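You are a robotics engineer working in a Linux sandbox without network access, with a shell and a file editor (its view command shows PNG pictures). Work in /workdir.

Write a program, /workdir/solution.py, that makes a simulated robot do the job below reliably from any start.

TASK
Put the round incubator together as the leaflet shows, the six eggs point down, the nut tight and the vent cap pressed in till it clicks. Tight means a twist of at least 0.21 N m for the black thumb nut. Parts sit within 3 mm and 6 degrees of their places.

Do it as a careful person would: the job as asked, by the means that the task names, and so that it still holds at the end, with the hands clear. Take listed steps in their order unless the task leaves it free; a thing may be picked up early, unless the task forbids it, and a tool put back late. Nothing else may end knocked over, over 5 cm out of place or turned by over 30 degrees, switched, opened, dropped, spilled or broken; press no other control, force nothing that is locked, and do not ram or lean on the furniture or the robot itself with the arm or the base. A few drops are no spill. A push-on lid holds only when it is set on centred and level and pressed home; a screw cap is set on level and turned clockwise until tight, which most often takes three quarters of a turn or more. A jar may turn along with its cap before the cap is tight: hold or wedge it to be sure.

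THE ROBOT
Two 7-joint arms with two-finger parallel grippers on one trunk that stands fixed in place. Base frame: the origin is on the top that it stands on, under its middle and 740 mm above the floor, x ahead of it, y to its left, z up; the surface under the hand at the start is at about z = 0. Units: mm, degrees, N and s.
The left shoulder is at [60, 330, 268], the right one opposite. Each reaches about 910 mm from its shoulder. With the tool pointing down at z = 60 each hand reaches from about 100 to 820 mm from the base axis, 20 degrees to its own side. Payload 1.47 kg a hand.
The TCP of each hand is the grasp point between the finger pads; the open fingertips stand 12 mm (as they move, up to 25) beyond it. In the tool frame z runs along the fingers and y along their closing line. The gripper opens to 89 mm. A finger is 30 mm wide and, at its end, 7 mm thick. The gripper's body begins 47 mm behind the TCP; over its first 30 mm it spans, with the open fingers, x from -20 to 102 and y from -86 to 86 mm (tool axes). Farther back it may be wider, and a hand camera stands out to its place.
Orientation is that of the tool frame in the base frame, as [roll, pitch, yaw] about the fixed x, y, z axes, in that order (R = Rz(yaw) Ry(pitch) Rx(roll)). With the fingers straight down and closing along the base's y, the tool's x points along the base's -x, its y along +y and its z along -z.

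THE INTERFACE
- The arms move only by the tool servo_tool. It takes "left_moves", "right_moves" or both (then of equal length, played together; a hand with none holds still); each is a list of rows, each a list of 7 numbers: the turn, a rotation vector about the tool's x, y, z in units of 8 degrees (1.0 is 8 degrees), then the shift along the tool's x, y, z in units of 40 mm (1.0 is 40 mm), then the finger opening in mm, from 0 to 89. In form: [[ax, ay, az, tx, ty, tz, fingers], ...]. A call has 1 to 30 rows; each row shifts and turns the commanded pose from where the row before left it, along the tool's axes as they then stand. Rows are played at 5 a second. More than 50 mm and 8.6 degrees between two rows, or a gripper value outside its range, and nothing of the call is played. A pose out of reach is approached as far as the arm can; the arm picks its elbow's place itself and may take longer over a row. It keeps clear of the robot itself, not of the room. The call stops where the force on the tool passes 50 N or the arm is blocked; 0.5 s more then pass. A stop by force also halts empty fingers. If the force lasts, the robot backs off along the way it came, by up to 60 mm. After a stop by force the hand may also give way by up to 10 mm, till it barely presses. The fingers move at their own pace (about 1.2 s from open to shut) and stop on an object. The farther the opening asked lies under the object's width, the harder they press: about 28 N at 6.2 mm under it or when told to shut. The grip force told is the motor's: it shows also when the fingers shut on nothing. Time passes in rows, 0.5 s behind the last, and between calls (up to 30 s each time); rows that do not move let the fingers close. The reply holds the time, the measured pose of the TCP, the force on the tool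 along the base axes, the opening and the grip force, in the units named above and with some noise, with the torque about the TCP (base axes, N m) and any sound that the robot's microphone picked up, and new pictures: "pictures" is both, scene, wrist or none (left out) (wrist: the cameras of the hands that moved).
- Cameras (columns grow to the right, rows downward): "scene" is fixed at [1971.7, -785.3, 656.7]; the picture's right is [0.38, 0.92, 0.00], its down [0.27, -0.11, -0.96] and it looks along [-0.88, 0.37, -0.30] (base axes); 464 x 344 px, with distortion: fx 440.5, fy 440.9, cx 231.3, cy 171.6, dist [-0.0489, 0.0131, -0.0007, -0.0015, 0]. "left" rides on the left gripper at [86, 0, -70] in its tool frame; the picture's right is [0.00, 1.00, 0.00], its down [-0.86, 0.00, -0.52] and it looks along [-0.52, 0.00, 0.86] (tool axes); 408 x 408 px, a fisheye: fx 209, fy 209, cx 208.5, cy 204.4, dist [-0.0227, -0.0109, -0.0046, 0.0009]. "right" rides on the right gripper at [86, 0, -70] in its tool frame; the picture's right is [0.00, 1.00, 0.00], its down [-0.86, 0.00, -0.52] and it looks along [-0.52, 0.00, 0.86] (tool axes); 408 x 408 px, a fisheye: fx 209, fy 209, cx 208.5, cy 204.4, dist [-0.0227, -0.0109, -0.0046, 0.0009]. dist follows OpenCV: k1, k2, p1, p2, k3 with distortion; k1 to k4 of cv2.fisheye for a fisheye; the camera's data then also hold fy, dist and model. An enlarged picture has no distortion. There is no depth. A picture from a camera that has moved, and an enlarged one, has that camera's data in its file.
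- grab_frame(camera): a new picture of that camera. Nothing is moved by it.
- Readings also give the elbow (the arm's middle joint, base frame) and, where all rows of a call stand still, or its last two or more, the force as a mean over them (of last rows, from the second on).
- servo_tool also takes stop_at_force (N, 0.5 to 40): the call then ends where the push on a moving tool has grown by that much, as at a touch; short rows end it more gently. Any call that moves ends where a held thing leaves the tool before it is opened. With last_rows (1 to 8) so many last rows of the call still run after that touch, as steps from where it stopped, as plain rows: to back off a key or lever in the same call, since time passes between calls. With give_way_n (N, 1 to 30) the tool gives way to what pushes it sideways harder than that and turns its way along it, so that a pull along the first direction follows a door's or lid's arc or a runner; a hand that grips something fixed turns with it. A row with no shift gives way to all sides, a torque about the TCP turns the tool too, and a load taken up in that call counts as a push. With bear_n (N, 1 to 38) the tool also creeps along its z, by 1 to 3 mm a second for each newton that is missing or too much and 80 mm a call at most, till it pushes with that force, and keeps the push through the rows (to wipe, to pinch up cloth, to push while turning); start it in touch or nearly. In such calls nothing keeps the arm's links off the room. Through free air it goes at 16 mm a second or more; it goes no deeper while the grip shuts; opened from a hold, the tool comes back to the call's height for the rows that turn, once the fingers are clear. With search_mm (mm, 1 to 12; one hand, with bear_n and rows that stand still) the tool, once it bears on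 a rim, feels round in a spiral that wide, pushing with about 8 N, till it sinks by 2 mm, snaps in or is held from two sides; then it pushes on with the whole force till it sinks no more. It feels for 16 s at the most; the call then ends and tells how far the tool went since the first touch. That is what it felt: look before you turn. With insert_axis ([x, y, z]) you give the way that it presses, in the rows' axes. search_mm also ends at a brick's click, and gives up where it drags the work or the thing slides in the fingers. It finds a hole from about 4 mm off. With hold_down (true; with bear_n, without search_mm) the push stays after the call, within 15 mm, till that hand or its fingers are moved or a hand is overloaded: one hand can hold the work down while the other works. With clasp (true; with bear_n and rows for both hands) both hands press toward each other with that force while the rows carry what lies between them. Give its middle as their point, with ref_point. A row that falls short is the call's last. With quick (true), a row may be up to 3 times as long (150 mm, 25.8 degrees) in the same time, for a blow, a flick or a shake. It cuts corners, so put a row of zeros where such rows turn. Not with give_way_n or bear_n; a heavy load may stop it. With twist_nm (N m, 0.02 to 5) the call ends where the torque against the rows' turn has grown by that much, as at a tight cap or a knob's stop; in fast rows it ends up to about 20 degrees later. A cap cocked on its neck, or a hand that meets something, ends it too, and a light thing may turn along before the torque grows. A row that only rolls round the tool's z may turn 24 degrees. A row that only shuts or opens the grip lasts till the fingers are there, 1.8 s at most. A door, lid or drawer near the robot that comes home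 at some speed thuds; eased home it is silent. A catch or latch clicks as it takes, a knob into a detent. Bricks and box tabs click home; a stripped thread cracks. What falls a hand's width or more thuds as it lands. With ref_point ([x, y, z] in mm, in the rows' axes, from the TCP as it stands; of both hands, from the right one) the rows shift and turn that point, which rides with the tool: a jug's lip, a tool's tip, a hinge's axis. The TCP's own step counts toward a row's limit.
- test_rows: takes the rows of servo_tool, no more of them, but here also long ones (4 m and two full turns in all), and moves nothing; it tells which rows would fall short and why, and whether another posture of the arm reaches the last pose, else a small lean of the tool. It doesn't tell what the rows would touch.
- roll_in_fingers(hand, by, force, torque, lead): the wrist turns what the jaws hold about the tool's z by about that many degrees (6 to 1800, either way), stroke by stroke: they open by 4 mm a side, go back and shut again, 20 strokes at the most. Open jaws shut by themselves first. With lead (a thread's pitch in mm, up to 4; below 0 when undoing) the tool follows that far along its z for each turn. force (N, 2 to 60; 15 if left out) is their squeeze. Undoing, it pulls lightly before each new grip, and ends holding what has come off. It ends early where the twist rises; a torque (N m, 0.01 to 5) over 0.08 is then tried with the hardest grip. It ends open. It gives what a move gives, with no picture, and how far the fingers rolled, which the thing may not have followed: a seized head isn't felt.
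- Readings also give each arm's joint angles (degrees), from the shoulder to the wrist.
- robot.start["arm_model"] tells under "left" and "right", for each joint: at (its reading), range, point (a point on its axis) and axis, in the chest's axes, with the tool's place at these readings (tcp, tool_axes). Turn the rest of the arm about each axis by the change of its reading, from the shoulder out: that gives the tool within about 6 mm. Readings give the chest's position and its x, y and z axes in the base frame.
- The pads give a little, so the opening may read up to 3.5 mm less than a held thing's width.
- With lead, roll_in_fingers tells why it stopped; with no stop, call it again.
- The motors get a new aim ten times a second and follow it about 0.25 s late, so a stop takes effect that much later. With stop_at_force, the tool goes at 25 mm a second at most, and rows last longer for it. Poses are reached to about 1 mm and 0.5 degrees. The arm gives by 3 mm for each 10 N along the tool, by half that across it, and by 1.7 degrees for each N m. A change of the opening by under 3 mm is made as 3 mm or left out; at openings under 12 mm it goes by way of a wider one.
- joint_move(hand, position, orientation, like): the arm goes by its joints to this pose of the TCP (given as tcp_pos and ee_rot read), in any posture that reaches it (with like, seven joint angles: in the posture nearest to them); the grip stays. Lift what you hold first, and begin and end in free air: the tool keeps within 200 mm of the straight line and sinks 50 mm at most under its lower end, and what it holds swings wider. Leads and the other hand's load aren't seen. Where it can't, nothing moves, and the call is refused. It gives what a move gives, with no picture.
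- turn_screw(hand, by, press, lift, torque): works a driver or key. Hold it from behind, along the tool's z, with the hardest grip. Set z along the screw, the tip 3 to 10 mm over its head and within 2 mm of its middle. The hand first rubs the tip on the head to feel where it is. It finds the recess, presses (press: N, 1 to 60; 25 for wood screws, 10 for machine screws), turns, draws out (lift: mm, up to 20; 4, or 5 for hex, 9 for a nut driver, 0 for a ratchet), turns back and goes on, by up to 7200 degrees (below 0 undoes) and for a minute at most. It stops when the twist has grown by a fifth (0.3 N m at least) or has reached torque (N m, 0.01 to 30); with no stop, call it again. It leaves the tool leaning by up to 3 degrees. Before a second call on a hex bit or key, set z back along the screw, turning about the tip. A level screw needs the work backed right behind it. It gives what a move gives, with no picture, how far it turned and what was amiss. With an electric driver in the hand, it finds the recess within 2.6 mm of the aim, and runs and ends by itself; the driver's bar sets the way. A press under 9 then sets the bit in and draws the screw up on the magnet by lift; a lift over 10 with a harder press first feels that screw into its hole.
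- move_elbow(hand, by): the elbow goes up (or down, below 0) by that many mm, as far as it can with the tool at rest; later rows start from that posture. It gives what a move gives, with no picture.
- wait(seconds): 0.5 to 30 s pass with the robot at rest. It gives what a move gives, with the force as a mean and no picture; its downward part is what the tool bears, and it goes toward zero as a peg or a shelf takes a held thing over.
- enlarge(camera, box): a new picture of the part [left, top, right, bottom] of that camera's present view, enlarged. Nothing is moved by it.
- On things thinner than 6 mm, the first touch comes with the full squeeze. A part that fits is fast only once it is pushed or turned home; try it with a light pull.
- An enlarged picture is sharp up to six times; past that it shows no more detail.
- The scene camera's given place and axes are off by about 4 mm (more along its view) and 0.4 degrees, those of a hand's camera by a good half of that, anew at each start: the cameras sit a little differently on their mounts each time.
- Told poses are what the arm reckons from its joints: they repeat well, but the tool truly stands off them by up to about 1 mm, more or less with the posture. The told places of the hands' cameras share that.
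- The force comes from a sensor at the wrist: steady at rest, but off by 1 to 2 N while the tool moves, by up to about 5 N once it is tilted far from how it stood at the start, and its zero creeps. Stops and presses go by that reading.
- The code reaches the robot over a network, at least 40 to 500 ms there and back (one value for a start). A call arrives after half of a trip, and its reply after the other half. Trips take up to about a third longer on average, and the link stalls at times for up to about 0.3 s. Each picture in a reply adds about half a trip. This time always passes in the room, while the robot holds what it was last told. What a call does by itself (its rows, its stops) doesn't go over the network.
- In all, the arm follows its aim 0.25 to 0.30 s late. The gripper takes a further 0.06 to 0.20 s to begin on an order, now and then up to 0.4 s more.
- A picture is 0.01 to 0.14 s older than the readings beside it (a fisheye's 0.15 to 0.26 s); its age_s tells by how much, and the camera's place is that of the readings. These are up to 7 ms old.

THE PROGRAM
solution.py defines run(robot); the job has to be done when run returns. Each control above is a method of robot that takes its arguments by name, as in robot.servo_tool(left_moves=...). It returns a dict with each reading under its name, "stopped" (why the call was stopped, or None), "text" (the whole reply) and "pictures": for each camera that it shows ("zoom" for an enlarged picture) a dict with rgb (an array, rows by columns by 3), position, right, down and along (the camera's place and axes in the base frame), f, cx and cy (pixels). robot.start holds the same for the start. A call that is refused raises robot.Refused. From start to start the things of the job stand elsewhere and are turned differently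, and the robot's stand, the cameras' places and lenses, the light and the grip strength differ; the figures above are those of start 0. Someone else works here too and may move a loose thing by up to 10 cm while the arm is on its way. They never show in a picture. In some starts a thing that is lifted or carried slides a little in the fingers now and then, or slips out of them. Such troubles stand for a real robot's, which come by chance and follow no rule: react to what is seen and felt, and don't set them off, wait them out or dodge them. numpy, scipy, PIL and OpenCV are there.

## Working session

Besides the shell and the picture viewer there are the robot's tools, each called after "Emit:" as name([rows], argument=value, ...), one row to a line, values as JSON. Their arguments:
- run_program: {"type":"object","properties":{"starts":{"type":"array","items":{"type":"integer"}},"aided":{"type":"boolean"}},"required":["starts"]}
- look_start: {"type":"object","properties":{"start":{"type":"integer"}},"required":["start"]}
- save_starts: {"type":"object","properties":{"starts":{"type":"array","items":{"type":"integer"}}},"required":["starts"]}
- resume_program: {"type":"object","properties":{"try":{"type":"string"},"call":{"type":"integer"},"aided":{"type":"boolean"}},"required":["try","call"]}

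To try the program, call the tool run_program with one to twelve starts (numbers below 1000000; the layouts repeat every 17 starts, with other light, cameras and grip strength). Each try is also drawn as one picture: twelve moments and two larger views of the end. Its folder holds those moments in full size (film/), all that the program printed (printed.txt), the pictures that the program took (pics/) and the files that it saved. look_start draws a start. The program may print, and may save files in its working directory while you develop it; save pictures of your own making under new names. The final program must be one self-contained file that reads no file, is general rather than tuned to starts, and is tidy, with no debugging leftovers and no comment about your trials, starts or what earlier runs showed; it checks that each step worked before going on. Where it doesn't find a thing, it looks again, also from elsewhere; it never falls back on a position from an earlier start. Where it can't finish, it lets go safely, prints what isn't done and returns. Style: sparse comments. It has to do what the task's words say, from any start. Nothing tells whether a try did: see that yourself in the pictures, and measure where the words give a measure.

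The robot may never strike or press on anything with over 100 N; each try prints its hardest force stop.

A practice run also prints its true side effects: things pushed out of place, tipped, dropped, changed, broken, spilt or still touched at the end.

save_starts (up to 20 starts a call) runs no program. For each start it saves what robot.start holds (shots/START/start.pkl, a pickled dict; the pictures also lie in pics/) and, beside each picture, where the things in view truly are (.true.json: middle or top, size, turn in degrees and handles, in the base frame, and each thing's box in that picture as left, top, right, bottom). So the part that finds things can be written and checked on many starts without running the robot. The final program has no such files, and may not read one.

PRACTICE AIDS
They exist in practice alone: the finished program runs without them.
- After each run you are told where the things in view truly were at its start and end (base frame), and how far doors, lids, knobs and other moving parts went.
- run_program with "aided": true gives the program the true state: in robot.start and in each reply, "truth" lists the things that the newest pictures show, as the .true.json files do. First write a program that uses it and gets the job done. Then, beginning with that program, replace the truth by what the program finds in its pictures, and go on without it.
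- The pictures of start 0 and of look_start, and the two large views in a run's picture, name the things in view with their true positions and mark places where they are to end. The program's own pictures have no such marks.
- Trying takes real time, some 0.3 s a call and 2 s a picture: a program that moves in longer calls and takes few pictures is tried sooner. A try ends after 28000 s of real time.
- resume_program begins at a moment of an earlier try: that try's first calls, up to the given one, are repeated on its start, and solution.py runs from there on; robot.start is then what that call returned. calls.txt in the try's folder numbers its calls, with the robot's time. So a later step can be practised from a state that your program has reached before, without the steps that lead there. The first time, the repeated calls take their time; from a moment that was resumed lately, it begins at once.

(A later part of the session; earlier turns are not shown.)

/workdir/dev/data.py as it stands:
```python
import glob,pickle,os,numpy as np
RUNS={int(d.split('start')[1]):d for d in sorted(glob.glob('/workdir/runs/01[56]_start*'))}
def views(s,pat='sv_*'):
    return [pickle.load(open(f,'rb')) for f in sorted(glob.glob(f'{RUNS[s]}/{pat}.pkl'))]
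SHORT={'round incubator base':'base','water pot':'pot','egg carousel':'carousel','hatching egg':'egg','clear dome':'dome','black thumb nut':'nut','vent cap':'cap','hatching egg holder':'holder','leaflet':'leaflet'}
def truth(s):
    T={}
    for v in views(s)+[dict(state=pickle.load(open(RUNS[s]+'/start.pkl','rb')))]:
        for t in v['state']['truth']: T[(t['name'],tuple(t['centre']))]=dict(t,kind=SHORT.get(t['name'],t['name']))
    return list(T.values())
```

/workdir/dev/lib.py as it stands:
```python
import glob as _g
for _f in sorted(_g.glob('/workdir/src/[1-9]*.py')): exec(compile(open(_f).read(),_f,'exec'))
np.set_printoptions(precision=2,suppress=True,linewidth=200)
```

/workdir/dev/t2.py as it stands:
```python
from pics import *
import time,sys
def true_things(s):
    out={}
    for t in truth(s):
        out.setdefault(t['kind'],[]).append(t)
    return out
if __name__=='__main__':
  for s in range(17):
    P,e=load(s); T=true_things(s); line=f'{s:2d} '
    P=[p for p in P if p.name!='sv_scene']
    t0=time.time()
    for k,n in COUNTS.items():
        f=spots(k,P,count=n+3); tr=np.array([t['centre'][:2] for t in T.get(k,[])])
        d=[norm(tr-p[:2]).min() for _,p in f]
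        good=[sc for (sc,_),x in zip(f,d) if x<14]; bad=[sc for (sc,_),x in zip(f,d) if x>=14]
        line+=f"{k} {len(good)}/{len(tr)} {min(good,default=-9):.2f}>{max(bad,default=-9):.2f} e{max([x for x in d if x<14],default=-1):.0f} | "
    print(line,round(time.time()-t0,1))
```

```bash
cd /workdir; cat src/40_pictures.py src/45_fitting.py src/50_finding.py
```

```text
# ---------------------------------------------------------------- pictures

WOOD = np.array([0.30, -0.31])      # the table's log(red / green) and log(blue / green) in neutral light


@dataclass
class Eye:
    """What has been learnt about one camera."""
    mount: np.ndarray = field(default_factory=lambda: np.zeros(6))
    casts: list = field(default_factory=list)


def ramp(value, none, full):
    return np.clip((value - none) / (full - none), 0, 1)


class Lens:
    """Where a camera stands and how it projects."""

    def __init__(self, data, eye, tool):
        self.data, self.eye, self.tool = data, eye, tool
        self.told = pose(np.array([data["right"], data["down"], data["along"]]).T, data["position"])

    def frame(self, mount=None):
        mount = self.eye.mount if mount is None else mount
        return nudged(self.told, (np.reshape(mount, (2, 3)) @ self.tool[:3, :3].T).ravel())

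    def project(self, points, mount=None):
        data = self.data
        x, y, z = np.moveaxis(apply(inverse(self.frame(mount)), points), -1, 0)
        off_axis = np.maximum(np.hypot(x, y), 1e-6)
        angle = np.arctan2(off_axis, z)
        if data.get("model") == "fisheye":
            angle = np.minimum(angle, 1.4)
            radius = angle * np.polyval([*data["dist"][::-1], 1], angle ** 2)
        else:
            radius = np.tan(np.minimum(angle, 1.2))
            if data.get("dist") is not None:
                radius = radius * np.polyval([*data["dist"][1::-1], 1], np.minimum(radius, 1) ** 2)
        scale = radius / off_axis
        return np.stack([data["cx"] + data["f"] * x * scale, data["cy"] + data.get("fy", data["f"]) * y * scale], -1)

    def scale(self, points):
        """Pixels to the millimetre."""
        return self.data["f"] / norm(points - self.told[:3, 3])


class Picture(Lens):
    def __init__(self, data, eye, tool):
        super().__init__(data, eye, tool)
        rgb = data["rgb"].astype(np.float32)
        self.wide = data.get("dist") is not None
        self.image = cv2.GaussianBlur(rgb, (0, 0), 0.8)
        red, green, blue = cv2.split(np.log(cv2.GaussianBlur(rgb, (0, 0), 1.0 if self.wide else 1.8) + 4))
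        self.chroma, self.light = np.dstack([red - green, blue - green]), green
        self.clear = np.ones(green.shape, np.uint8)
        if data.get("model") == "fisheye":
            rows, columns = np.indices(green.shape)
            self.clear[np.hypot(columns - data["cx"], rows - data["cy"]) > 218] = 0
        self.shares, self.slopes = {}, {}
        self.blockers = ()          # solids that may stand between the camera and what is looked for

    def hide(self, points, margin=0):
        """Marks the picture of a convex body as not to be used."""
        ahead = points[apply(inverse(self.told), points)[:, 2] > 5]
        if len(ahead) > 2:
            hull = cv2.convexHull(np.round(self.project(ahead)).astype(np.int32))
            cv2.fillConvexPoly(self.clear, hull, 0)
            cv2.polylines(self.clear, [hull], True, 0, 1 + 2 * int(margin * self.scale(ahead).mean()))

    def hide_balls(self, balls):
        for ball in balls[norm(balls[:, :3] - self.told[:3, 3]) > balls[:, 3] + 5]:
            self.hide(ball[:3] + ball[3] * SPHERE)

    def hide_gripper(self, tool, opening):
        tip, half = fingertip(opening), opening / 2
        for side in (-1, 1):
            for x, y, z in ((15, 7.5, (0, 22, 45)), (8, 13.5, (11, 25, 45))):
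                self.hide(apply(tool, list(product((-x, x), (side * half, side * (half + y)), tip - np.array(z)))), 1.2)
        self.hide_balls(placed(gripper_balls(opening), tool)[gripper_balls(opening)[:, 3] > 6])
        self.hide(apply(tool, list(product((0, 22), np.linspace(-42, 42, 7), (-47, -58, -70)))), 1)

    def hide_solids(self, solids):
        for x, y, _, radius, bottom, top, _ in solids:
            self.hide(np.vstack([polar(radius, np.arange(0, 360, 30), z) + (x, y, 0) for z in (bottom, top)]))

    def without(self, stand):
        """The same picture with the leaflet's stand hidden."""
        other = copy(self)
        other.clear = self.clear.copy()
        across = np.linspace(-STAND_HALF_WIDTH, STAND_HALF_WIDTH, 7)
        for end, sides in product(STAND[1:], zip(across, across[1:])) if stand else ():
            other.hide(apply(stand.pose, [(x, *yz) for x in sides for yz in np.linspace(STAND[0], end, 5)]), 3)
        return other

    def sample(self, image, pixels):
        rows = pixels.astype(np.float32).reshape((-1,) + pixels.shape[-2:])
        values = cv2.remap(image.astype(np.float32, copy=False), rows, None, cv2.INTER_LINEAR)
        return values.reshape(pixels.shape[:-1] + image.shape[2:])

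    def edge_strength(self, pixels, normals, colour=None, spread=1):
        """How sharply the picture, or its share of a colour, changes along the normals; 0 where it is hidden."""
        if (colour, spread) not in self.slopes:
            image = self.image if colour is None else 100 * cv2.GaussianBlur(self.share(colour), (0, 0), 1.2)[..., None]
            down, right = np.gradient(image, axis=(0, 1))
            slopes = np.dstack([(right * right).sum(2), 2 * (right * down).sum(2), (down * down).sum(2)])
            self.slopes[colour, spread] = cv2.blur(slopes, (spread, spread))
        slopes = self.sample(self.slopes[colour, spread] * self.clear[..., None], pixels)
        x, y = normals[..., 0], normals[..., 1]
        return np.sqrt(np.abs(slopes[..., 0] * x * x + slopes[..., 1] * x * y + slopes[..., 2] * y * y))

    def learn_cast(self):
        """Notes how the table's colour comes out in this camera."""
        pixels = self.project(plane((100, -300), (800, 300), 10, 0))
        chroma = self.sample(self.chroma, pixels)[self.sample(self.clear, pixels) > 0]
        wood = chroma[norm(chroma - WOOD) < 0.2]
        if len(wood) > 400:
            self.eye.casts.append(np.median(wood, 0) - WOOD)

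    def share(self, colour):
        """How well each pixel fits a colour, from 0 to 1."""
        if colour not in self.shares:
            u, v = np.moveaxis(self.chroma - (np.median(self.eye.casts, 0) if self.eye.casts else 0), -1, 0)
            wood = ramp(u, 0.11, 0.17) * ramp(v, -0.08, -0.15) * ramp(v, -0.6, -0.5) * ramp(u + v, 0.24, 0.16)
            lit = self.light[(wood > 0.5) & (self.clear > 0)]
            light = self.light - (np.median(lit) if len(lit) > 500 else 4.5)
            neutral = ramp(np.abs(u), 0.18, 0.1) * ramp(np.abs(v + 0.04), 0.26, 0.18)
            self.shares = {name: share.astype(np.float32) for name, share in {
                "wood": wood,
                "table": wood * ramp(u, 0.19, 0.24),
                "ground": np.maximum(wood, ramp(u, -0.04, -0.1) * ramp(v, -0.25, -0.35) * ramp(v - u, 0, -0.1)),
                "blue": ramp(v - 0.3 * u, 0.1, 0.22) * ramp(u, 0, -0.1) * ramp(v, 0.04, 0.12),
                "teal": ramp(u, -0.16, -0.32) * ramp(v, 0.12, 0.04) * ramp(v - u, 0, 0.12),
                "orange": ramp(v, -0.46, -0.62) * ramp(u, 0.2, 0.3),
                "red": ramp(u + v, 0.16, 0.32) * ramp(u, 0.2, 0.3),
                "egg": ramp(u, -0.04, -0.11) * ramp(u, -0.36, -0.28) * ramp(np.abs(v + 0.02), 0.2, 0.13)
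                * ramp(light, -0.35, -0.1),
                "black": ramp(u - v, 0.4, 0.2) * ramp(np.abs(u), 0.25, 0.15) * ramp(v, 0.25, 0.15)
                * ramp(light, 0.25, 0),
                "pale": neutral * ramp(light, -0.5, -0.2),
            }.items()}
        return self.shares[colour]


SPHERE = np.vstack([polar(np.cos(e), np.arange(0, 360, 45), np.sin(e)) for e in np.linspace(-1.2, 1.2, 5)])


def plane(low, high, step, z):
    x, y = np.meshgrid(np.arange(low[0], high[0], step), np.arange(low[1], high[1], step), indexing="ij")
    return np.dstack([x, y, np.full(x.shape, z)]).astype(float)


def disc(radius):
    size = np.arange(-np.ceil(radius), np.ceil(radius) + 1)
    return ramp(np.hypot(*np.meshgrid(size, size)), radius + 0.5, radius - 0.5).astype(np.float32)


def band(inner, outer):
    kernel = disc(outer)
    if inner > 0:
        kernel -= np.pad(disc(inner), (len(kernel) - len(disc(inner))) // 2)
    return kernel / kernel.sum()



# ---------------------------------------------------------------- fitting shapes to edges

def polygon(radius, z):
    """The corners of a round part's section."""
    return polar(radius, np.linspace(0, 360, 32 if radius > 50 else 24, endpoint=False), z)


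def rim_marks(radius, z, x, y):
    corners = polygon(radius, z) + (x, y, 0)
    sides, count = np.roll(corners, -1, 0) - corners, 1 + int(radius / 20)
    return np.vstack([np.c_[corners + sides * (i + 0.5) / count, sides] for i in range(count)])


def silhouette(kind, camera, count):
    """Points around a body as it is seen from the camera's place, with their tangents."""
    body = np.vstack([polygon(*section) for section in kind.outline])
    along, *across = np.linalg.svd([kind.middle - camera])[2]
    flat = (body - camera) @ np.transpose(across) / ((body - camera) @ along)[:, None]
    corners = cv2.convexHull((1000 * flat).astype(np.float32), returnPoints=False).ravel()
    corners = np.r_[corners, corners[0]]
    way = np.r_[0, np.cumsum(norm(np.diff(flat[corners], axis=0)))]
    points, ahead, behind = (
        np.transpose([np.interp((np.arange(count) + lead) / count * way[-1] % way[-1], way, axis)
                      for axis in body[corners].T]) for lead in (0, 0.3, -0.3))
    rays = (points - camera) / norm(points - camera)[:, None]
    return np.c_[points, ahead - behind - rays * ((ahead - behind) * rays).sum(1, keepdims=True)]


def marks_of(thing, picture):
    """The edges that a thing should show in a picture: rows of a point and its tangent, in the thing's frame."""
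    if thing.name == "stand":
        return stand_points(15)[1]
    kind, camera = thing.kind, apply(inverse(thing.pose), picture.told[:3, 3])
    marks = [silhouette(kind, camera, 64 if kind.radius < 50 else 120)] if kind.outline else []
    marks = np.vstack(marks + [rim_marks(*rim) for rim in kind.rims if camera[2] > rim[1]] + [np.empty((0, 6))])
    rays = (camera - marks[:, :3]) / norm(camera - marks[:, :3])[:, None]
    along = marks[:, None, :3] + rays[:, None] * np.cumsum(np.linspace(2.5, 7, 22))[:, None]
    seen = np.ones(len(marks), bool)
    if kind.turns:
        seen &= solid_distances(np.array(kind.solids), along).min((1, 2)) > -1
    if len(picture.blockers):
        seen &= solid_distances(picture.blockers, apply(thing.pose, along)).min((1, 2)) > 0.5
    return marks[seen] if seen.any() else marks[:1]


def drawn(marks, poses, lens):
    """Where marks fall in a picture, and their normals there."""
    pixels = lens.project(apply(poses, marks[:, :3]))
    tangents = lens.project(apply(poses, marks[:, :3] + 0.01 * marks[:, 3:])) - pixels
    return pixels, tangents[..., ::-1] * (1, -1) / np.maximum(norm(tangents), 1e-9)[..., None]


def around(start, reach, step, turns=(0,), axes=np.eye(4)):
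    """Poses shifted about in the plane of the first two axes, and turned about the third."""
    span = step * np.arange(-(reach // step), reach // step + 1)
    shifts = np.array(list(product(span, span))) @ axes[:3, :2].T
    poses = np.repeat([nudged(start, np.r_[0, 0, 0, angle * axes[:3, 2]]) for angle in turns], len(shifts), 0)
    poses[:, :3, 3] += np.tile(shifts, (len(turns), 1))
    return poses


def search(thing, pictures, reach, step, turns=(0,), axes=np.eye(4), colour=None):
    """Gives a thing the pose around its present one that lies best on the pictures' edges."""
    poses, score = around(thing.pose, reach, step, turns, axes), 0
    for picture in pictures:
        spread = 1 + 2 * int(step * picture.scale(thing.middle) / 2)
        strength = picture.edge_strength(*drawn(marks_of(thing, picture), poses, picture), colour, spread)
        score = score + (strength / (strength + 10)).mean(1)
    thing.pose = poses[np.argmax(score)]


def nearest_edges(picture, pixels, normals, reach, colour):
    """How far along each normal the edge lies, and whether there is one."""
    offsets = np.arange(-np.ceil(reach) - 1, np.ceil(reach) + 1.1, 0.5)
    along = pixels[:, None] + normals[:, None] * offsets[:, None]
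    profile = cv2.GaussianBlur(picture.edge_strength(along, normals[:, None], colour), (5, 1), 1.2)
    before, here, after = profile[:, :-2], profile[:, 1:-1], profile[:, 2:]
    peaks = here * (here >= before) * (here > after) * np.exp(-(offsets[1:-1] / reach) ** 2)
    best = np.arange(len(pixels)), np.argmax(peaks, 1)
    fine = 0.25 * (before - after)[best] / np.minimum((before - 2 * here + after)[best], -1e-6)
    clear = picture.sample(picture.clear, along).min(1) > 0.5
    return offsets[1:-1][best[1]] + fine, clear & (peaks[best] > 0) & (here[best] > 3), clear


def freedoms(x=0.0, y=0.0, z=0.0, roll=0.0, pitch=0.0, yaw=0.0, axes=np.eye(4), pivot=(0, 0, 0)):
    """The ways in which a pose may change, each as large as is usual; the pivot is given from its origin."""
    sizes = np.diag([x, y, z, roll, pitch, yaw])
    changes = sizes[sizes.any(1)] @ np.kron(np.eye(2), axes[:3, :3].T)
    changes[:, :3] += np.cross(pivot, np.radians(changes[:, 3:]))
    return changes


def tumbling(thing, shifted, tilted):
    """The freedoms of a thing that may lie any way."""
    return freedoms(shifted, shifted, shifted, tilted, tilted, 3 * bool(thing.kind.turns), thing.pose,
                    thing.middle - thing.pose[:3, 3])


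def fit(thing, pictures, freedom, reaches=(2.5, 1.5, 1.0, 0.7), colour=None, calibrate=False):
    """Moves a thing, and with calibrate the camera on its mount, onto the edges; gives the share that it meets."""
    mounting = freedoms(2.5, 2.5, 2.5, 0.3, 0.3, 0.3)
    start, count = thing.pose, len(freedom)
    values = np.zeros(count + 6 * calibrate)
    if calibrate:
        values[count:] = pictures[0].eye.mount / np.diag(mounting)

    def misses(values):
        moved = nudged(start, values[:count] @ freedom)
        mount = values[count:] @ mounting if calibrate else None
        return np.concatenate([((picture.project(apply(moved, points), mount) - edges) * normals).sum(1)
                               for picture, points, edges, normals in matches])

    for reach in reaches:
        matches, widths, expected = [], [], 0
        for picture in pictures:
            marks = marks_of(thing, picture)
            pixels, normals = drawn(marks, thing.pose, picture)
            width = max(1.5, reach * picture.scale(thing.pose[:3, 3]))
            offsets, found, clear = nearest_edges(picture, pixels, normals, width, colour)
            if found.any():
                matches.append((picture, marks[found, :3], (pixels + normals * offsets[:, None])[found], normals[found]))
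                widths += [width] * found.sum()
            expected += clear.sum()
        if len(widths) < 12:
            return 0.0
        widths, miss = np.array(widths), misses(values)
        slopes = np.transpose([(misses(values + 0.01 * unit) - miss) / 0.01 for unit in np.eye(len(values))])
        change = np.zeros(len(values))
        for _ in range(8):
            weights = 0.3 / (0.15 + (0.3 * widths) ** 2 * (0.3 + ((miss + slopes @ change) / (0.3 * widths)) ** 2))
            change = -np.linalg.solve(slopes.T * weights @ slopes + np.eye(len(values)), slopes.T * weights @ miss + values)
        values = values + change
        thing.pose = nudged(start, values[:count] @ freedom)
        if calibrate:
            pictures[0].eye.mount = values[count:] @ mounting
    return float(np.exp(-(misses(values) / (0.6 * widths)) ** 2).sum() / max(expected, 30))


# ---------------------------------------------------------------- finding things

class Table:
    """Where the table top reaches, and where it has been seen bare."""
    STEP = 5

    def __init__(self, pictures):
        self.grid = plane((-300, -1000), (1400, 1000), self.STEP, 0)
        views = sum(p.sample(p.share("table") * p.clear, p.project(self.grid)) > 0.6 for p in pictures)
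        bare = cv2.morphologyEx(np.uint8(views >= 2), cv2.MORPH_OPEN, np.ones((7, 7)))
        _, patches, sizes, _ = cv2.connectedComponentsWithStats(bare)
        if len(sizes) < 2:
            raise Trouble("the table is not in sight")
        top = np.zeros_like(bare)
        cv2.fillConvexPoly(top, cv2.convexHull(cv2.findNonZero(np.uint8(patches == 1 + np.argmax(sizes[1:, 4])))), 1)
        self.bare = views >= 1
        self.inside = self.STEP * cv2.distanceTransform(top, cv2.DIST_L2, 5)

    def depth(self, points):
        """How far inside the edge the points lie."""
        cells = np.round((points[..., :2] - self.grid[0, 0, :2]) / self.STEP).astype(int)
        cells = np.clip(cells, 0, np.array(self.inside.shape) - 1)
        return self.inside[cells[..., 0], cells[..., 1]]


def stand_points(spacing):
    """Points on the stand's board and foot, and rows of a point and its tangent along their edges."""
    across = np.linspace(-STAND_HALF_WIDTH, STAND_HALF_WIDTH, round(420 / spacing) + 1)
    faces, edges = [], []
    for end in STAND[1:]:
        side = np.linspace(STAND[0], end, round(norm(end - STAND[0]) / spacing) + 1)
        along = np.r_[0, end - STAND[0]] / norm(end - STAND[0])
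        faces += [(x, *yz) for x in across for yz in side]
        edges += [(x, *yz, *along) for x in across[[0, -1]] for yz in side[1:-1]]
        edges += [(x, *yz, 1, 0, 0) for x in across[1:-1] for yz in side[[0, -1]]]
    return np.array(faces), np.array(edges)


def find_stand(pictures, table):
    """The leaflet's stand: it is pale, has long straight edges, and no ground shows through it."""
    step, rim, brush = 3 * table.STEP, 20, np.ones((5, 5))
    cells = np.array([table.grid[::3, ::3] + (0, 0, z) for z in range(0, 330, step)])
    through = pale = border = 0
    for picture in pictures:
        ground, sheet = (cv2.morphologyEx(np.uint8(picture.share(colour) * picture.clear > 0.5), cv2.MORPH_OPEN, brush)
                         for colour in ("ground", "pale"))
        off_edge = cv2.distanceTransform(1 - (cv2.dilate(ground, brush) & cv2.dilate(sheet, brush)), cv2.DIST_L2, 3)
        pixels, scale = picture.project(cells), picture.scale(cells)
        through = through + (picture.sample(cv2.distanceTransform(ground, cv2.DIST_L2, 3), pixels) > 12 * scale)
        pale = pale + picture.sample(sheet, pixels)
        border = border + (picture.sample(99 - off_edge, pixels) > 99 - 8 * scale)
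    solid = np.float32(np.minimum(pale, 3) / 6 - np.minimum(through, 2))
    border = np.float32(np.minimum(border, 5) / 5 * (through == 0))
    places = cells[0, rim:-rim, rim:-rim]
    beyond = table.depth(places) < 20

    def gathered(volume, points):
        steps = np.clip(np.round(points / step).astype(int), (-rim, -rim, 0), (rim, rim, len(volume) - 1))
        return sum(volume[z, rim + x:, rim + y:][:len(places), :places.shape[1]] for x, y, z in steps) / len(steps)

    faces, edges = stand_points(50)
    guesses = []
    for roll, heading in product((0, 10, -10, 60, 75, 90, 120, -99), range(0, 360, 6)):
        turned = turn(z=heading) @ turn(x=roll)
        turned[2, 3] = -apply(turned, faces)[:, 2].min()
        score = gathered(solid, apply(turned, faces)) + gathered(border, apply(turned, edges[:, :3])) - 9 * beyond
        place = places[np.unravel_index(np.argmax(score), score.shape)]
        guesses.append((score.max() - abs(roll) / 1000, Thing("stand", shift(*place) @ turned)))

    def refined(guess):
        score, stand = guess
        fit(stand, pictures, freedoms(15, 15, 3, 3, 2, 4), (20, 14, 10, 7), "ground")
        met = fit(stand, pictures, freedoms(5, 5, 2, 2, 2, 2), (6, 5), "ground")
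        return met + 0.3 * score - tilt_of(stand.pose) / 2000

    score, stand = max(sorted(guesses, key=lambda guess: -guess[0])[:6], key=refined)
    return stand if score > 0.45 else None


def find_holder(pictures, table, others):
    """The egg holder: a pale plate with six wells."""
    pale = sum(p.sample(p.share("pale") * p.clear, p.project(table.grid + (0, 0, 10))) for p in pictures)
    covered = np.float32(np.minimum(pale, 3) / 3 * (table.inside > 0) - table.bare)
    for other in others:
        covered[norm(table.grid - other.pose[:3, 3]) < other.kind.radius] = 0
    best = (0.3, None)
    for heading in range(0, 180, 5):
        local = apply(turn(z=-heading), plane((-120, -120), (121, 121), table.STEP, 0))
        plate = np.float32((np.abs(local[..., :2]) < (98, 64)).all(-1))
        score = cv2.filter2D(covered, -1, plate / plate.sum())
        if score.max() > best[0]:
            place = table.grid[np.unravel_index(np.argmax(score), score.shape)]
            best = score.max(), Thing("holder", shift(*place) @ turn(z=heading))
    if best[1]:
        search(best[1], pictures, 12, 3, (-6, -3, 0, 3, 6))
        fit(best[1], pictures, freedoms(4, 4, yaw=3), (3, 2))
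    return best[1]


def spots(name, pictures, table, others, centre=(490, 0, 0), reach=760, count=4):
    """The likeliest places where a kind of thing stands beside the others, as (score, position), best first."""
    kind = KINDS[name]
    step = 2.0 if reach < 200 and kind.radius < 50 else 4.0
    height = {"carousel": 14, "dome": 90}.get(name, kind.middle[2])
    grid = plane(np.subtract(centre, reach), np.add(centre, reach), step, centre[2] + height)
    core = band(17 * (name == "dome") / step, (1 if kind.radius > 23 else 0.8) * kind.radius / step)
    halo = band((kind.radius + 6) / step, (kind.radius + 16) / step)
    hits, bare = [], []
    for picture in pictures:
        pixels = picture.project(grid)
        clear = picture.sample(picture.clear, pixels)
        colour, wood = (picture.sample(picture.share(colour), pixels) * clear for colour in (kind.colour, "wood"))
        beside = clear - wood if name == "nut" else colour
        hits.append(cv2.filter2D(colour, -1, core) / np.maximum(cv2.filter2D(clear, -1, core), 0.7)
                    - cv2.filter2D(beside, -1, halo) / np.maximum(cv2.filter2D(clear, -1, halo), 0.3) / 2)
        bare.append(cv2.filter2D(wood, -1, core))
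    best = min(3, (len(pictures) + 1) // 2)
    score = np.sort(hits, 0)[-best:].mean(0) - np.sort(bare, 0)[-best:].mean(0) - 9 * (table.depth(grid) == 0)
    for other in others:
        if other.name != "holder" or name != "egg":
            for x, y, _, radius, *_ in solids_of(other):
                score[np.hypot(grid[..., 0] - x, grid[..., 1] - y) < radius + kind.radius - 12] = -9
    found = []
    for _ in range(count):
        cell = np.unravel_index(np.argmax(score), score.shape)
        found.append((float(score[cell]), np.r_[grid[cell][:2], centre[2]]))
        score[norm(grid - grid[cell]) < 1.6 * kind.radius] = -9
    return found


def best_views(thing, pictures, count=5):
    def worth(picture):
        pixels = picture.project(thing.middle + thing.kind.radius * SPHERE)
        return picture.sample(picture.clear, pixels).mean() ** 2 * picture.scale(thing.middle)
    return sorted(pictures, key=worth)[-count:]


def match(thing, pictures, reach=9, turned=False):
    """Fits a thing that is about where it is thought to be, at its known height; gives the share of its edges that are met."""
    pictures, kind, level = best_views(thing, pictures), thing.kind, thing.pose[2, 3]
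    if turned and kind.turns:
        search(thing, pictures, 40, 4, colour=kind.colour)
        search(thing, pictures, reach, 3, np.arange(-180 / kind.turns, 180 / kind.turns, 3))
    yaw = 3 * bool(kind.turns)
    search(thing, pictures, reach, 3, colour=kind.colour)
    fit(thing, pictures, freedoms(4, 4, yaw=yaw), (5, 3), kind.colour)
    search(thing, pictures, 6.5, np.clip(2 / pictures[-1].scale(thing.middle), 0.8, 3))
    met = fit(thing, pictures, freedoms(4, 4, 0.6, yaw=yaw))
    thing.pose = upward(thing.pose, level - thing.pose[2, 3])
    if turned and thing.name == "base":
        def panel(base):
            points = apply(base, [(110, y, 40) for y in (-20, 0, 20)])
            return sum(p.sample(p.share("teal"), p.project(points)).sum() for p in pictures)
        thing.pose = max((thing.pose @ turn(z=angle) for angle in (0, 120, 240)), key=panel)
    return met


def best_of(thing, starts, judge):
    """Gives a thing the best pose that is reached from one of the starts, without spinning it about its axis."""
    trials = [Thing(thing.name, start) for start in starts]
    met, best = max(((judge(trial), trial.pose) for trial in trials), key=lambda pair: pair[0])
    thing.pose = best if thing.kind.turns else best @ turn(z=bearing((inverse(best) @ thing.pose)[:, 0]))
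    return met


def match_on_table(thing, pictures):
    """Finds out whether a thing stands or lies, and where exactly."""
    kind, (x, y, _), pictures = thing.kind, thing.middle, best_views(thing, pictures)
    side = turn(y=84 if thing.name == "egg" else 90) @ shift(*-kind.middle)
    lying = [shift(x, y, kind.radius) @ turn(z=angle) @ side for angle in range(0, 360, 45)]

    def judge(trial):
        met = match(trial, pictures)
        if tilt_of(trial.pose) < 45:
            return met
        turning = freedoms(2, 2, yaw=20, pivot=trial.middle - trial.pose[:3, 3])
        return fit(trial, pictures, turning, (4, 3, 2, 1.5, 1, 0.7)) - 0.06

    upright = Thing(thing.name, shift(x, y) @ turn(z=bearing(thing.pose[:, 0])))
    sure = kind.radius > 23 or (match(copy(upright), pictures) > 0.8 and not pictures[-1].wide)
    return best_of(thing, [upright.pose] + ([] if sure else lying), judge)


def match_in_well(thing, pictures):
    """Finds out where an egg stands in the holder, and how it leans."""
    pictures = best_views(thing, pictures)

    def judge(trial):
        match(trial, pictures)
        return fit(trial, pictures, freedoms(2, 2, 0.5, 7, 7, pivot=trial.kind.middle), (3, 2.5, 2, 1.5, 1, 0.7, 0.7))

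    return best_of(thing, [shift(*thing.middle[:2], 4)], judge)


def match_any_way(thing, pictures):
    """Finds out from several sides how a thing lies whose middle is about known."""
    kind, pictures = thing.kind, best_views(thing, pictures)
    tilts = (45, 90, 135) if kind.radius < 23 else (10,)

    def judge(trial):
        if kind.turns:
            search(trial, pictures, 12, 4, np.arange(0, 360 / kind.turns, 5), trial.pose)
        fit(trial, pictures, tumbling(trial, 4, 10), (7, 5, 3), kind.colour)
        return fit(trial, pictures, tumbling(trial, 3, 8), (3, 2.5, 2, 1.5, 1, 0.7)) - tilt_of(trial.pose) / 3000

    return best_of(thing, [shift(*thing.middle) @ turn(z=heading) @ turn(y=tilt) @ shift(*-kind.middle)
                           for tilt, heading in [(0, 0), *product(tilts, range(0, 360, 45))]], judge)
```

```bash
cd /workdir; cat dev/t8.py; cat dev/ed.py; cat dev/x.py; ls dev shots runs | head -220
```

```text
from pics import *
import time,sys
from t2 import true_things
class FakeRig:
    def __init__(s,st): s.arms={h:Arm(st['arm_model'][h],st) for h in HANDS}
def bench_of(s):
    P,e=load(s); T=true_things(s); st=pickle.load(open(RUNS[s]+'/start.pkl','rb'))
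    P=[p for p in P if p.name!='sv_scene' and p.name[-1] not in '01']
    b=Bench(FakeRig(st)); b.table=Table(P); b.stand=find_stand(P,b.table)
    for k,L in T.items():
        for t in L:
            if k=='leaflet': continue
            c=np.array(t['centre'],float)
            if k=='base': p=shift(*(c[:2]-polar(8,t['yaw']-90)[:2]))@turn(z=t['yaw']-90)
            elif t['tilt']>5: p=shift(*c)@turn(z={1:135,12:60}.get(s,0))@turn(y=t['tilt'])@shift(z=-27.5)
            else: p=shift(*c[:2],max(0,t['foot_top_z'][0]))@turn(z=t['yaw'])
            b.things.append(Thing(k,p))
    return b
if __name__=='__main__':
  for s in map(int,sys.argv[1:]):
    b=bench_of(s); line=f'{s}: '; t0=time.time()
    for k in SEATS:
        n=0
        while (loose:=[t for t in b.named(k) if t.seat is None]) and n<12:
            n+=1; t1=time.time()
            try: p=b.plan(loose)
            except Trouble as e:
                line+=f'[FAIL {k} {[t.pose[:2,3].round() for t in loose]} {time.time()-t1:.0f}s] '
                for t in loose: b.things.remove(t)
                break
            t=p.thing; tool=t.pose@p.grasp
            line+=f"{k[:3]}{p.hand[0].upper()}{np.sign(tool[2,0])*lean_of(tool):.0f}{'' if p.final else '>'+str(p.goal[:2,3].round())}{'(%ds)'%(time.time()-t1) if time.time()-t1>2 else ''} "
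            t.pose=p.goal
            if p.final: t.seat=inverse(b.base.pose)@p.goal
    print(line,round(time.time()-t0))
def sub(f,a,b,n=1):
    f='/workdir/'+(f if '/' in f else 'src/'+f); s=open(f).read(); assert s.count(a)>=1,(f,a); open(f,'w').write(s.replace(a,b) if n==0 else s.replace(a,b,n))
def cut(f,a,b,new):
    f='/workdir/'+(f if '/' in f else 'src/'+f); s=open(f).read(); i=s.index(a); j=s.index(b,i) if b else len(s); open(f,'w').write(s[:i]+new+s[j:])

import pickle as _pk, re
np.set_printoptions(precision=1, suppress=True, linewidth=220, legacy='1.25')
def resumed(robot, run):
    st=_pk.load(open(f'/workdir/runs/{run}/start.pkl','rb'))
    robot.start={**st,**robot.start,'pictures':st['pictures']}
    rig=Rig(robot); rig.lenses={h:Lens(st['pictures'][h],rig.eyes[h],pose(Rotation.from_euler('xyz',st[h+'_ee_rot'],degrees=True).as_matrix(),st[h+'_tcp_pos'])) for h in HANDS}
    return rig
dev:
a1.py
a2.py
a3.py
a4.py
a5.py
a6.py
b1.py
b2.py
b3.py
b4.py
b5.py
b6.py
build.sh
c1.py
data.py
dbg.py
e1.py
e10.py
e11.py
e12.py
e13.py
e14.py
e15.py
e2.py
e3.py
e4.py
e5.py
e6.py
e7.py
e8.py
e9.py
ed.py
explib.py
f1.py
f2.py
g1.py
h1.py
h2.py
h3.py
h4.py
lib.py
m1.py
m2.py
m3.py
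m4.py
m5.py
meas.py
mont.py
pics.py
rp.py
t1.py
t10.py
t11.py
t12.py
t13.py
t14.py
t2.py
t3.py
t4.py
t5.py
t6.py
t7.py
t8.py
t9.py
x.py

runs:
002_start1
003_start12
004_start12
005_start12
006_start4
007_start4
008_start4
009_start4
010_start4
011_start4
012_start4
013_start1
013_start11
013_start6
015_start0
015_start1
015_start10
015_start11
015_start12
015_start2
015_start3
015_start5
015_start6
015_start7
015_start8
015_start9
016_start13
016_start14
016_start15
016_start16
016_start4
017_start4
017_start8
018_start8
019_start8
020_start0
020_start12
020_start2
020_start3
020_start4
020_start8
021_start2
022_start2
023_start0
023_start5
023_start7
023_start9
024_start5
025_start0
026_start0
027_start7
028_start7
029_start0
029_start2
029_start7
029_start9
030_start7
031_start10
031_start11
031_start12
031_start13
031_start14
031_start15
031_start16
031_start3
031_start4
031_start8
032_start3
033_start13
034_start13
035_start8
036_start8
037_start8
038_start8
039_start16

shots:
0
1
10
11
12
13
14
15
16
18
2
21
23
26
28
29
3
33
35
4
40
45
5
52
57
6
7
8
9
```

```bash
cd /workdir/dev; cat pics.py | head -30; (timeout 560 python t8.py 0 1 2 3 4 5 6 7 8 > /tmp/a.txt 2>&1 &  timeout 560 python t8.py 9 10 11 12 13 14 15 16 > /tmp/b.txt 2>&1; wait); cat /tmp/a.txt /tmp/b.txt
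```

```text
from lib import *
from data import *
def tool_of(st,h): return pose(Rotation.from_euler('xyz',st[h+'_ee_rot'],degrees=True).as_matrix(),st[h+'_tcp_pos'])
def mkpic(v,eyes,arms):
    st=v['state']; h=v['hand']
    p=Picture(v,eyes[h],np.eye(4) if h=='scene' else tool_of(st,h)); p.name=v['name']
    for g in HANDS:
        p.hide_gripper(tool_of(st,g),st[g+'_gripper_width'])
        p.hide_balls(arms[g].link_balls(np.array(st[g+'_joint angles']))[0 if g!=h else 5:])
        for x,y,_,r,b,t,_ in arms[g].column: p.hide(np.vstack([polar(r,np.arange(0,360,30),z)+(x,y,0) for z in(b,t)]))
    for x,y,_,r,b,t,_ in MAST: p.hide(np.vstack([polar(r,np.arange(0,360,30),z)+(x,y,0) for z in(b,t)]))
    return p
def load(s,pat='sv_*'):
    st=pickle.load(open(RUNS[s]+'/start.pkl','rb')); arms={h:Arm(st['arm_model'][h],st) for h in HANDS}
    eyes={h:Eye() for h in('left','right','scene')}
    P=[mkpic(v,eyes,arms) for v in views(s,'sv_*')]
    for p in P: p.learn_cast()
    return (P if pat=='sv_*' else [mkpic(v,eyes,arms) for v in views(s,pat)]),eyes
COL=dict(wood=(30,70,120),pale=(220,220,220),black=(255,0,255),blue=(255,80,0),teal=(120,140,0),orange=(0,150,255),red=(0,0,255),egg=(255,255,0))
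def labels(p):
    im=np.full(p.image.shape,90,np.uint8)
    for k,c in COL.items(): im[p.share(k)>.5]=c
    im[p.clear==0]=p.image[p.clear==0][:,::-1]*.6
    return im
def grid(ims,cols,size,out):
    ims=[cv2.resize(i,(size,size),interpolation=cv2.INTER_AREA) for i in ims]
    while len(ims)%cols: ims.append(ims[0]*0)
    cv2.imwrite(out,np.vstack([np.hstack(ims[i:i+cols]) for i in range(0,len(ims),cols)]))
def overlay(p,things,k=2):
    im=cv2.resize(p.data['rgb'][...,::-1],None,fx=k,fy=k,interpolation=cv2.INTER_CUBIC)
0: potL0 potR0 potL-12(2s) carR0(6s) nutR0 eggR0 eggR0 eggR0 eggR0 eggR0 eggR24 domL0(2s) capR-36>[ 200. -200.] capR-12  23
1: potR0 potL0 potL0 carL45>[660. 200.](3s) carL0(5s) nutL0 eggL4 eggL0 eggL0 eggL-24 eggL-12 [FAIL egg [array([667., -65.])] 0s] domR0(2s) capL24  24
2: potL0 potL12 potL24 carR24(4s) nutL0 eggR0 eggL0 eggL0 eggL-12 eggL-12 eggL-24 domR0(3s) capL24  20
3: potL0 potL12 potL45>[680. 180.] potL0 carL12(4s) nutR24 eggR0 eggL0 eggL0 eggL-12 eggL-24 eggR0 domR0(3s) capR0  20
4: potL0 potL24 potL53>[680. 180.] potL0 carR0(6s) nutL0 eggL0 eggR0 eggL0 eggL0 eggL-24 eggL0 domR0(3s) capL0  21
5: potL0 potL0 potL12 carL60>[620. 300.](4s) carL0(5s) nutL24 eggR0 eggL0 eggL0 eggL0 eggL-12 eggL-24 domR0(3s) capL0  24
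6: potR0 potL0 [FAIL pot [array([898., 190.])] 0s] [FAIL carousel [array([654., -11.])] 0s] nutL24(4s) eggR0 eggL0 eggL0 eggL0 eggL-12 eggR12 domR0(3s) capL0  16
7: potL0 potL0 potL24 carL0(5s) nutL12 eggR0 eggL0 eggL0 eggL0 eggL-24 eggL-24 domR0(3s) capR60>[620. -20.] capR0  22
8: potR0 potR-24(2s) potR-24(2s) carR0(6s) nutR0(2s) eggR0 eggR0 eggR0 eggR0 eggR0 eggR24 domL0(3s) capR-36>[ 200. -180.] capR-12  27
9: potR0 potR-24 potR0(3s) carR0(9s) nutR0 eggR0 eggR0 eggR0 eggR0 eggR0 eggR24 domL0(10s) capR-12  34
10: potL12 potL0 potL0 carR24(5s) nutL60>[680. 260.] nutL0 eggL0 eggR0 eggL0 eggL0 eggL-12 eggL-24 domR0(4s) capL24  21
11: potL0 potL24 potL60>[680. 180.] potL0 carL24(4s) nutL0 eggL0 eggL0 eggL0 eggL0 eggL-24 eggR12(2s) domR0(3s) capL60>[680. 180.] capL0  22
12: potL12 potL53>[660. 160.] potL0 potL60>[680. 180.] potL0 carR12(4s) nutL0 eggL0 eggR0 eggR0 eggL0 eggL0 eggL-24>[340. 280.] eggL0 domR0(4s) capR24  22
13: potR0 potL12 potR60>[ 640. -100.] potR0 carL24(4s) nutR24 eggL0 eggL0 eggL0 eggL0 eggL-12 eggL-12 domR0(4s) capL24  21
14: potL0 potL0 potL0 carR12(4s) nutR24 eggL0 eggL0 eggL-12 eggL-12(2s) eggL-12 eggR12(2s) domR0(3s) capL53>[660. 120.] capL0  24
15: potL0 potL0 potR60>[680. 200.] potL0 carL12(4s) nutL12 eggL0 eggL0 eggL0 eggL-24 eggL0 eggL-24 domL0(4s) capL53>[660. 120.] capL0  21
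16: potR0 potL-12 potL-24(3s) carL0(6s) nutR-12 eggR0 eggR0 eggR-12 eggR0(3s) eggR0 eggR0 domR0(2s) capR-24  26
```

```bash
cd /workdir; grep -E '!!|PLAN|test' runs/031_start8/log.txt | cut -c1-330 | head -40; echo; grep -E '!!|PLAN|test' runs/031_start16/log.txt | cut -c1-300 | head -40
```

```text
 100.4 #69 PLAN pot right [ 321.4 -146.7    0. ] tilt 0.0 yaw 0.0 lean 0 heading 30 -> [372.8 -23.4  13.5] tilt 0.0 yaw 10.5 final
 145.2 #91 PLAN pot right [ 232.2 -300.9    0. ] tilt 0.0 yaw 0.0 lean 24 heading 15 -> [453.4  17.   13.5] tilt 0.0 yaw -4.6 final
 183.6 #113 PLAN pot right [  14.5 -160.     0. ] tilt 0.0 yaw 0.0 lean 24 heading -210 -> [378.7  68.7  13.5] tilt 0.0 yaw -20.1 final
 194.0 #118 PLAN pot right [  11.7 -164.4    0. ] tilt 0.0 yaw 0.0 lean 24 heading -210 -> [378.7  68.7  13.5] tilt 0.0 yaw -20.1 final
 226.0 #138 PLAN carousel right [163.9 -70.4   0. ] tilt 0.0 yaw -1.9 lean 0 heading 88 -> [402.1  20.2  42. ] tilt 0.0 yaw -35.4 final
 263.4 #157 PLAN nut right [ 71.4 197.    0. ] tilt 0.0 yaw 0.0 lean 0 heading 45 -> [401.3  22.   82. ] tilt 0.0 yaw -5.5 final
 275.5 #160     test right hand would fall short: row 1, 2, 3, 4, 5, 6, 7, 8, 9, 10, 11, 12, 13, 14, 15, 16, 17, 18, 19, 20, 21, 22, 23, 24, 25, 26 (row 1: the arm would meet the other arm; short by 226.0 mm and 0.0 degre
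 275.5 #160 !! take the right arm cannot go the planned way
 275.5 #160 PLAN nut right [ 71.4 197.    0. ] tilt 0.0 yaw 0.0 lean 0 heading -225 -> [401.3  22.   82. ] tilt 0.0 yaw -80.5 final
 279.9 #162     test right hand would fall short: row 1, 2, 3, 4, 5, 6, 7, 8, 9, 10, 11, 12, 13, 14, 15, 16, 17, 18, 19, 20, 21, 22, 23, 24, 25, 26 (row 1: the arm would meet the other arm; short by 234.0 mm and 0.0 degre
 279.9 #162 !! take the right arm cannot go the planned way
 279.9 #162 PLAN nut right [ 71.4 197.    0. ] tilt 0.0 yaw 0.0 lean 0 heading 0 -> [401.3  22.   82. ] tilt 0.0 yaw 39.5 final
 285.2 #164     test right hand would fall short: row 1, 2, 3, 4, 5, 6, 7, 8, 9, 10, 11, 12, 13, 14, 15, 16 (row 1: the arm would meet the other arm; short by 233.0 mm and 0.0 degrees; another posture of the arm reaches t
 285.2 #164 !! take the right arm cannot go the planned way
 285.2 #164 PLAN nut right [ 71.4 197.    0. ] tilt 0.0 yaw 0.0 lean 0 heading -180 -> [401.3  22.   82. ] tilt 0.0 yaw -125.5 final
 291.5 #166     test right hand would fall short: row 1, 2, 3, 4, 5, 6, 7, 8, 9, 10, 11, 12, 13, 14, 15, 16, 17, 18, 19, 20, 21, 22, 23, 24, 25, 26, 27 (row 1: the arm would meet the other arm; short by 233.0 mm and 0.0 d
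 291.5 #166 !! take the right arm cannot go the planned way
 291.5 #166 PLAN nut right [ 71.4 197.    0. ] tilt 0.0 yaw 0.0 lean 0 heading -45 -> [401.3  22.   82. ] tilt 0.0 yaw 84.5 final
 291.5 #166 !! call joint_move was refused: it found no way there; nothing moved
 291.5 #166 PLAN nut right [ 71.4 197.    0. ] tilt 0.0 yaw 0.0 lean 0 heading -135 -> [401.3  22.   82. ] tilt 0.0 yaw -170.5 final
 291.5 #166 !! call joint_move was refused: it found no way there; nothing moved
 291.5 #166 PLAN nut right [ 71.4 197.    0. ] tilt 0.0 yaw 0.0 lean 24 heading 90 -> [401.3  22.   82. ] tilt 0.0 yaw -35.5 final
 299.8 #168     test right hand would fall short: row 1, 2, 3, 4, 5, 6, 7, 8 (row 1: the arm would meet the other arm; short by 244.0 mm and 0.0 degrees; another posture of the arm reaches the last pose)
 299.8 #168 !! take the right arm cannot go the planned way
 299.8 #168 PLAN nut right [ 71.4 197.    0. ] tilt 0.0 yaw 0.0 lean 12 heading -75 -> [401.3  22.   82. ] tilt 0.0 yaw 114.5 final
 311.4 #170     test right hand would fall short: row 1, 2, 3, 4, 5, 6, 7, 8, 9, 10, 11, 12, 13 (row 1: the arm would meet the other arm; short by 259.0 mm and 0.0 degrees; another posture of the arm reaches the last pose
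 311.4 #170 !! take the right arm cannot go the planned way
 311.4 #170 PLAN nut right [ 71.4 197.    0. ] tilt 0.0 yaw 0.0 lean 24 heading 30 -> [401.3  22.   82. ] tilt 0.0 yaw 9.5 final
 311.4 #170 !! call joint_move was refused: it found no way there; nothing moved
 311.4 #170 PLAN nut right [ 71.4 197.    0. ] tilt 0.0 yaw 0.0 lean 24 heading -210 -> [401.3  22.   82. ] tilt 0.0 yaw -95.5 final
 326.6 #172     test right hand would fall short: row 1, 2, 3, 4, 5, 6, 7, 8 (row 1: the arm would meet the other arm; short by 247.0 mm and 0.0 degrees; another posture of the arm reaches the last pose)
 326.6 #172 !! take the right arm cannot go the planned way

  62.1 #54 !! calibrate the base is not where it was seen
 140.3 #121 PLAN pot right [377.1 -24.3   0. ] tilt 0.0 yaw 0.0 lean 0 heading 45 -> [ 324.  -137.3   13.5] tilt 0.0 yaw 44.8 final
 179.7 #142 PLAN pot left [ 156.7 -256.6    0. ] tilt 0.0 yaw 0.0 lean 12 heading -30 -> [ 298.3 -225.7   13.5] tilt 0.0 yaw -89.9 final
 187.3 #146     test left hand would fall short: row 2, 3, 4, 5, 6 (row 2: the arm would meet the robot's body; short by 67.0 mm and 0.0 degrees; another posture of the arm reaches the last pose)
 187.3 #146 !! take the left arm cannot go the planned way
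 187.3 #146 PLAN pot left [ 156.7 -256.6    0. ] tilt 0.0 yaw 0.0 lean 12 heading 15 -> [ 298.3 -225.7   13.5] tilt 0.0 yaw 15.1 final
 211.8 #166 PLAN pot left [124.  198.8   0. ] tilt 0.0 yaw 0.0 lean 24 heading -60 -> [ 387.6 -201.3   13.5] tilt 0.0 yaw -135.3 final
 301.6 #234 !! mount the pot did not go in
 315.8 #245 PLAN pot right [380.8 -20.6   0. ] tilt 0.0 yaw -120.0 lean 0 heading 45 -> [ 386.8 -196.7   13.5] tilt 0.0 yaw -163.8 final
 347.5 #267 PLAN carousel left [233.6  56.3   0. ] tilt 0.0 yaw -5.7 lean 0 heading -36 -> [ 333.1 -186.7   42. ] tilt 0.0 yaw -43.5 final
 389.2 #291 PLAN nut right [ 115.2 -107.9    0. ] tilt 0.0 yaw 0.0 lean 12 heading 75 -> [ 336.  -185.4   82. ] tilt 0.0 yaw -43.5 final
 696.4 #359 PLAN egg right [ 246.7 -384.5    0. ] tilt 0.0 yaw 0.0 lean 12 heading -15 -> [ 264.6 -246.9   46. ] tilt 0.0 yaw 29.0 final
 719.8 #379 PLAN egg right [ 491.1 -149.7    0. ] tilt 0.0 yaw 0.0 lean 0 heading -15 -> [ 376.  -219.7   46. ] tilt 0.0 yaw 29.0 final
 747.7 #400 PLAN egg right [ 341.2 -445.2    0. ] tilt 0.0 yaw 0.0 lean 0 heading -15 -> [ 360.2 -275.4   46. ] tilt 0.0 yaw -60.9 final
 773.8 #421 PLAN egg right [480.2 -60.    0. ] tilt 0.0 yaw 0.0 lean 0 heading 30 -> [ 335.5 -177.6   46. ] tilt 0.0 yaw 74.0 final
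 802.1 #442 PLAN egg right [ 403.3 -605.     0. ] tilt 0.0 yaw 0.0 lean 0 heading -45 -> [ 304.2 -289.4   46. ] tilt 0.0 yaw 44.0 final
 833.5 #463 PLAN egg right [ 618.7 -512.1    0. ] tilt 0.0 yaw 0.0 lean 0 heading -15 -> [ 279.3 -191.6   46. ] tilt 0.0 yaw 43.9 final
 869.4 #486 PLAN dome right [ 586.9 -248.2    0. ] tilt 0.0 yaw 0.0 lean 0 heading 15 -> [ 319.6 -233.4   48. ] tilt 0.0 yaw -1.0 final
 899.6 #507 PLAN cap right [  34.7 -175.7    0. ] tilt 0.0 yaw 0.0 lean 24 heading -240 -> [ 319.8 -233.3  135. ] tilt 0.0 yaw -1.0 final
```

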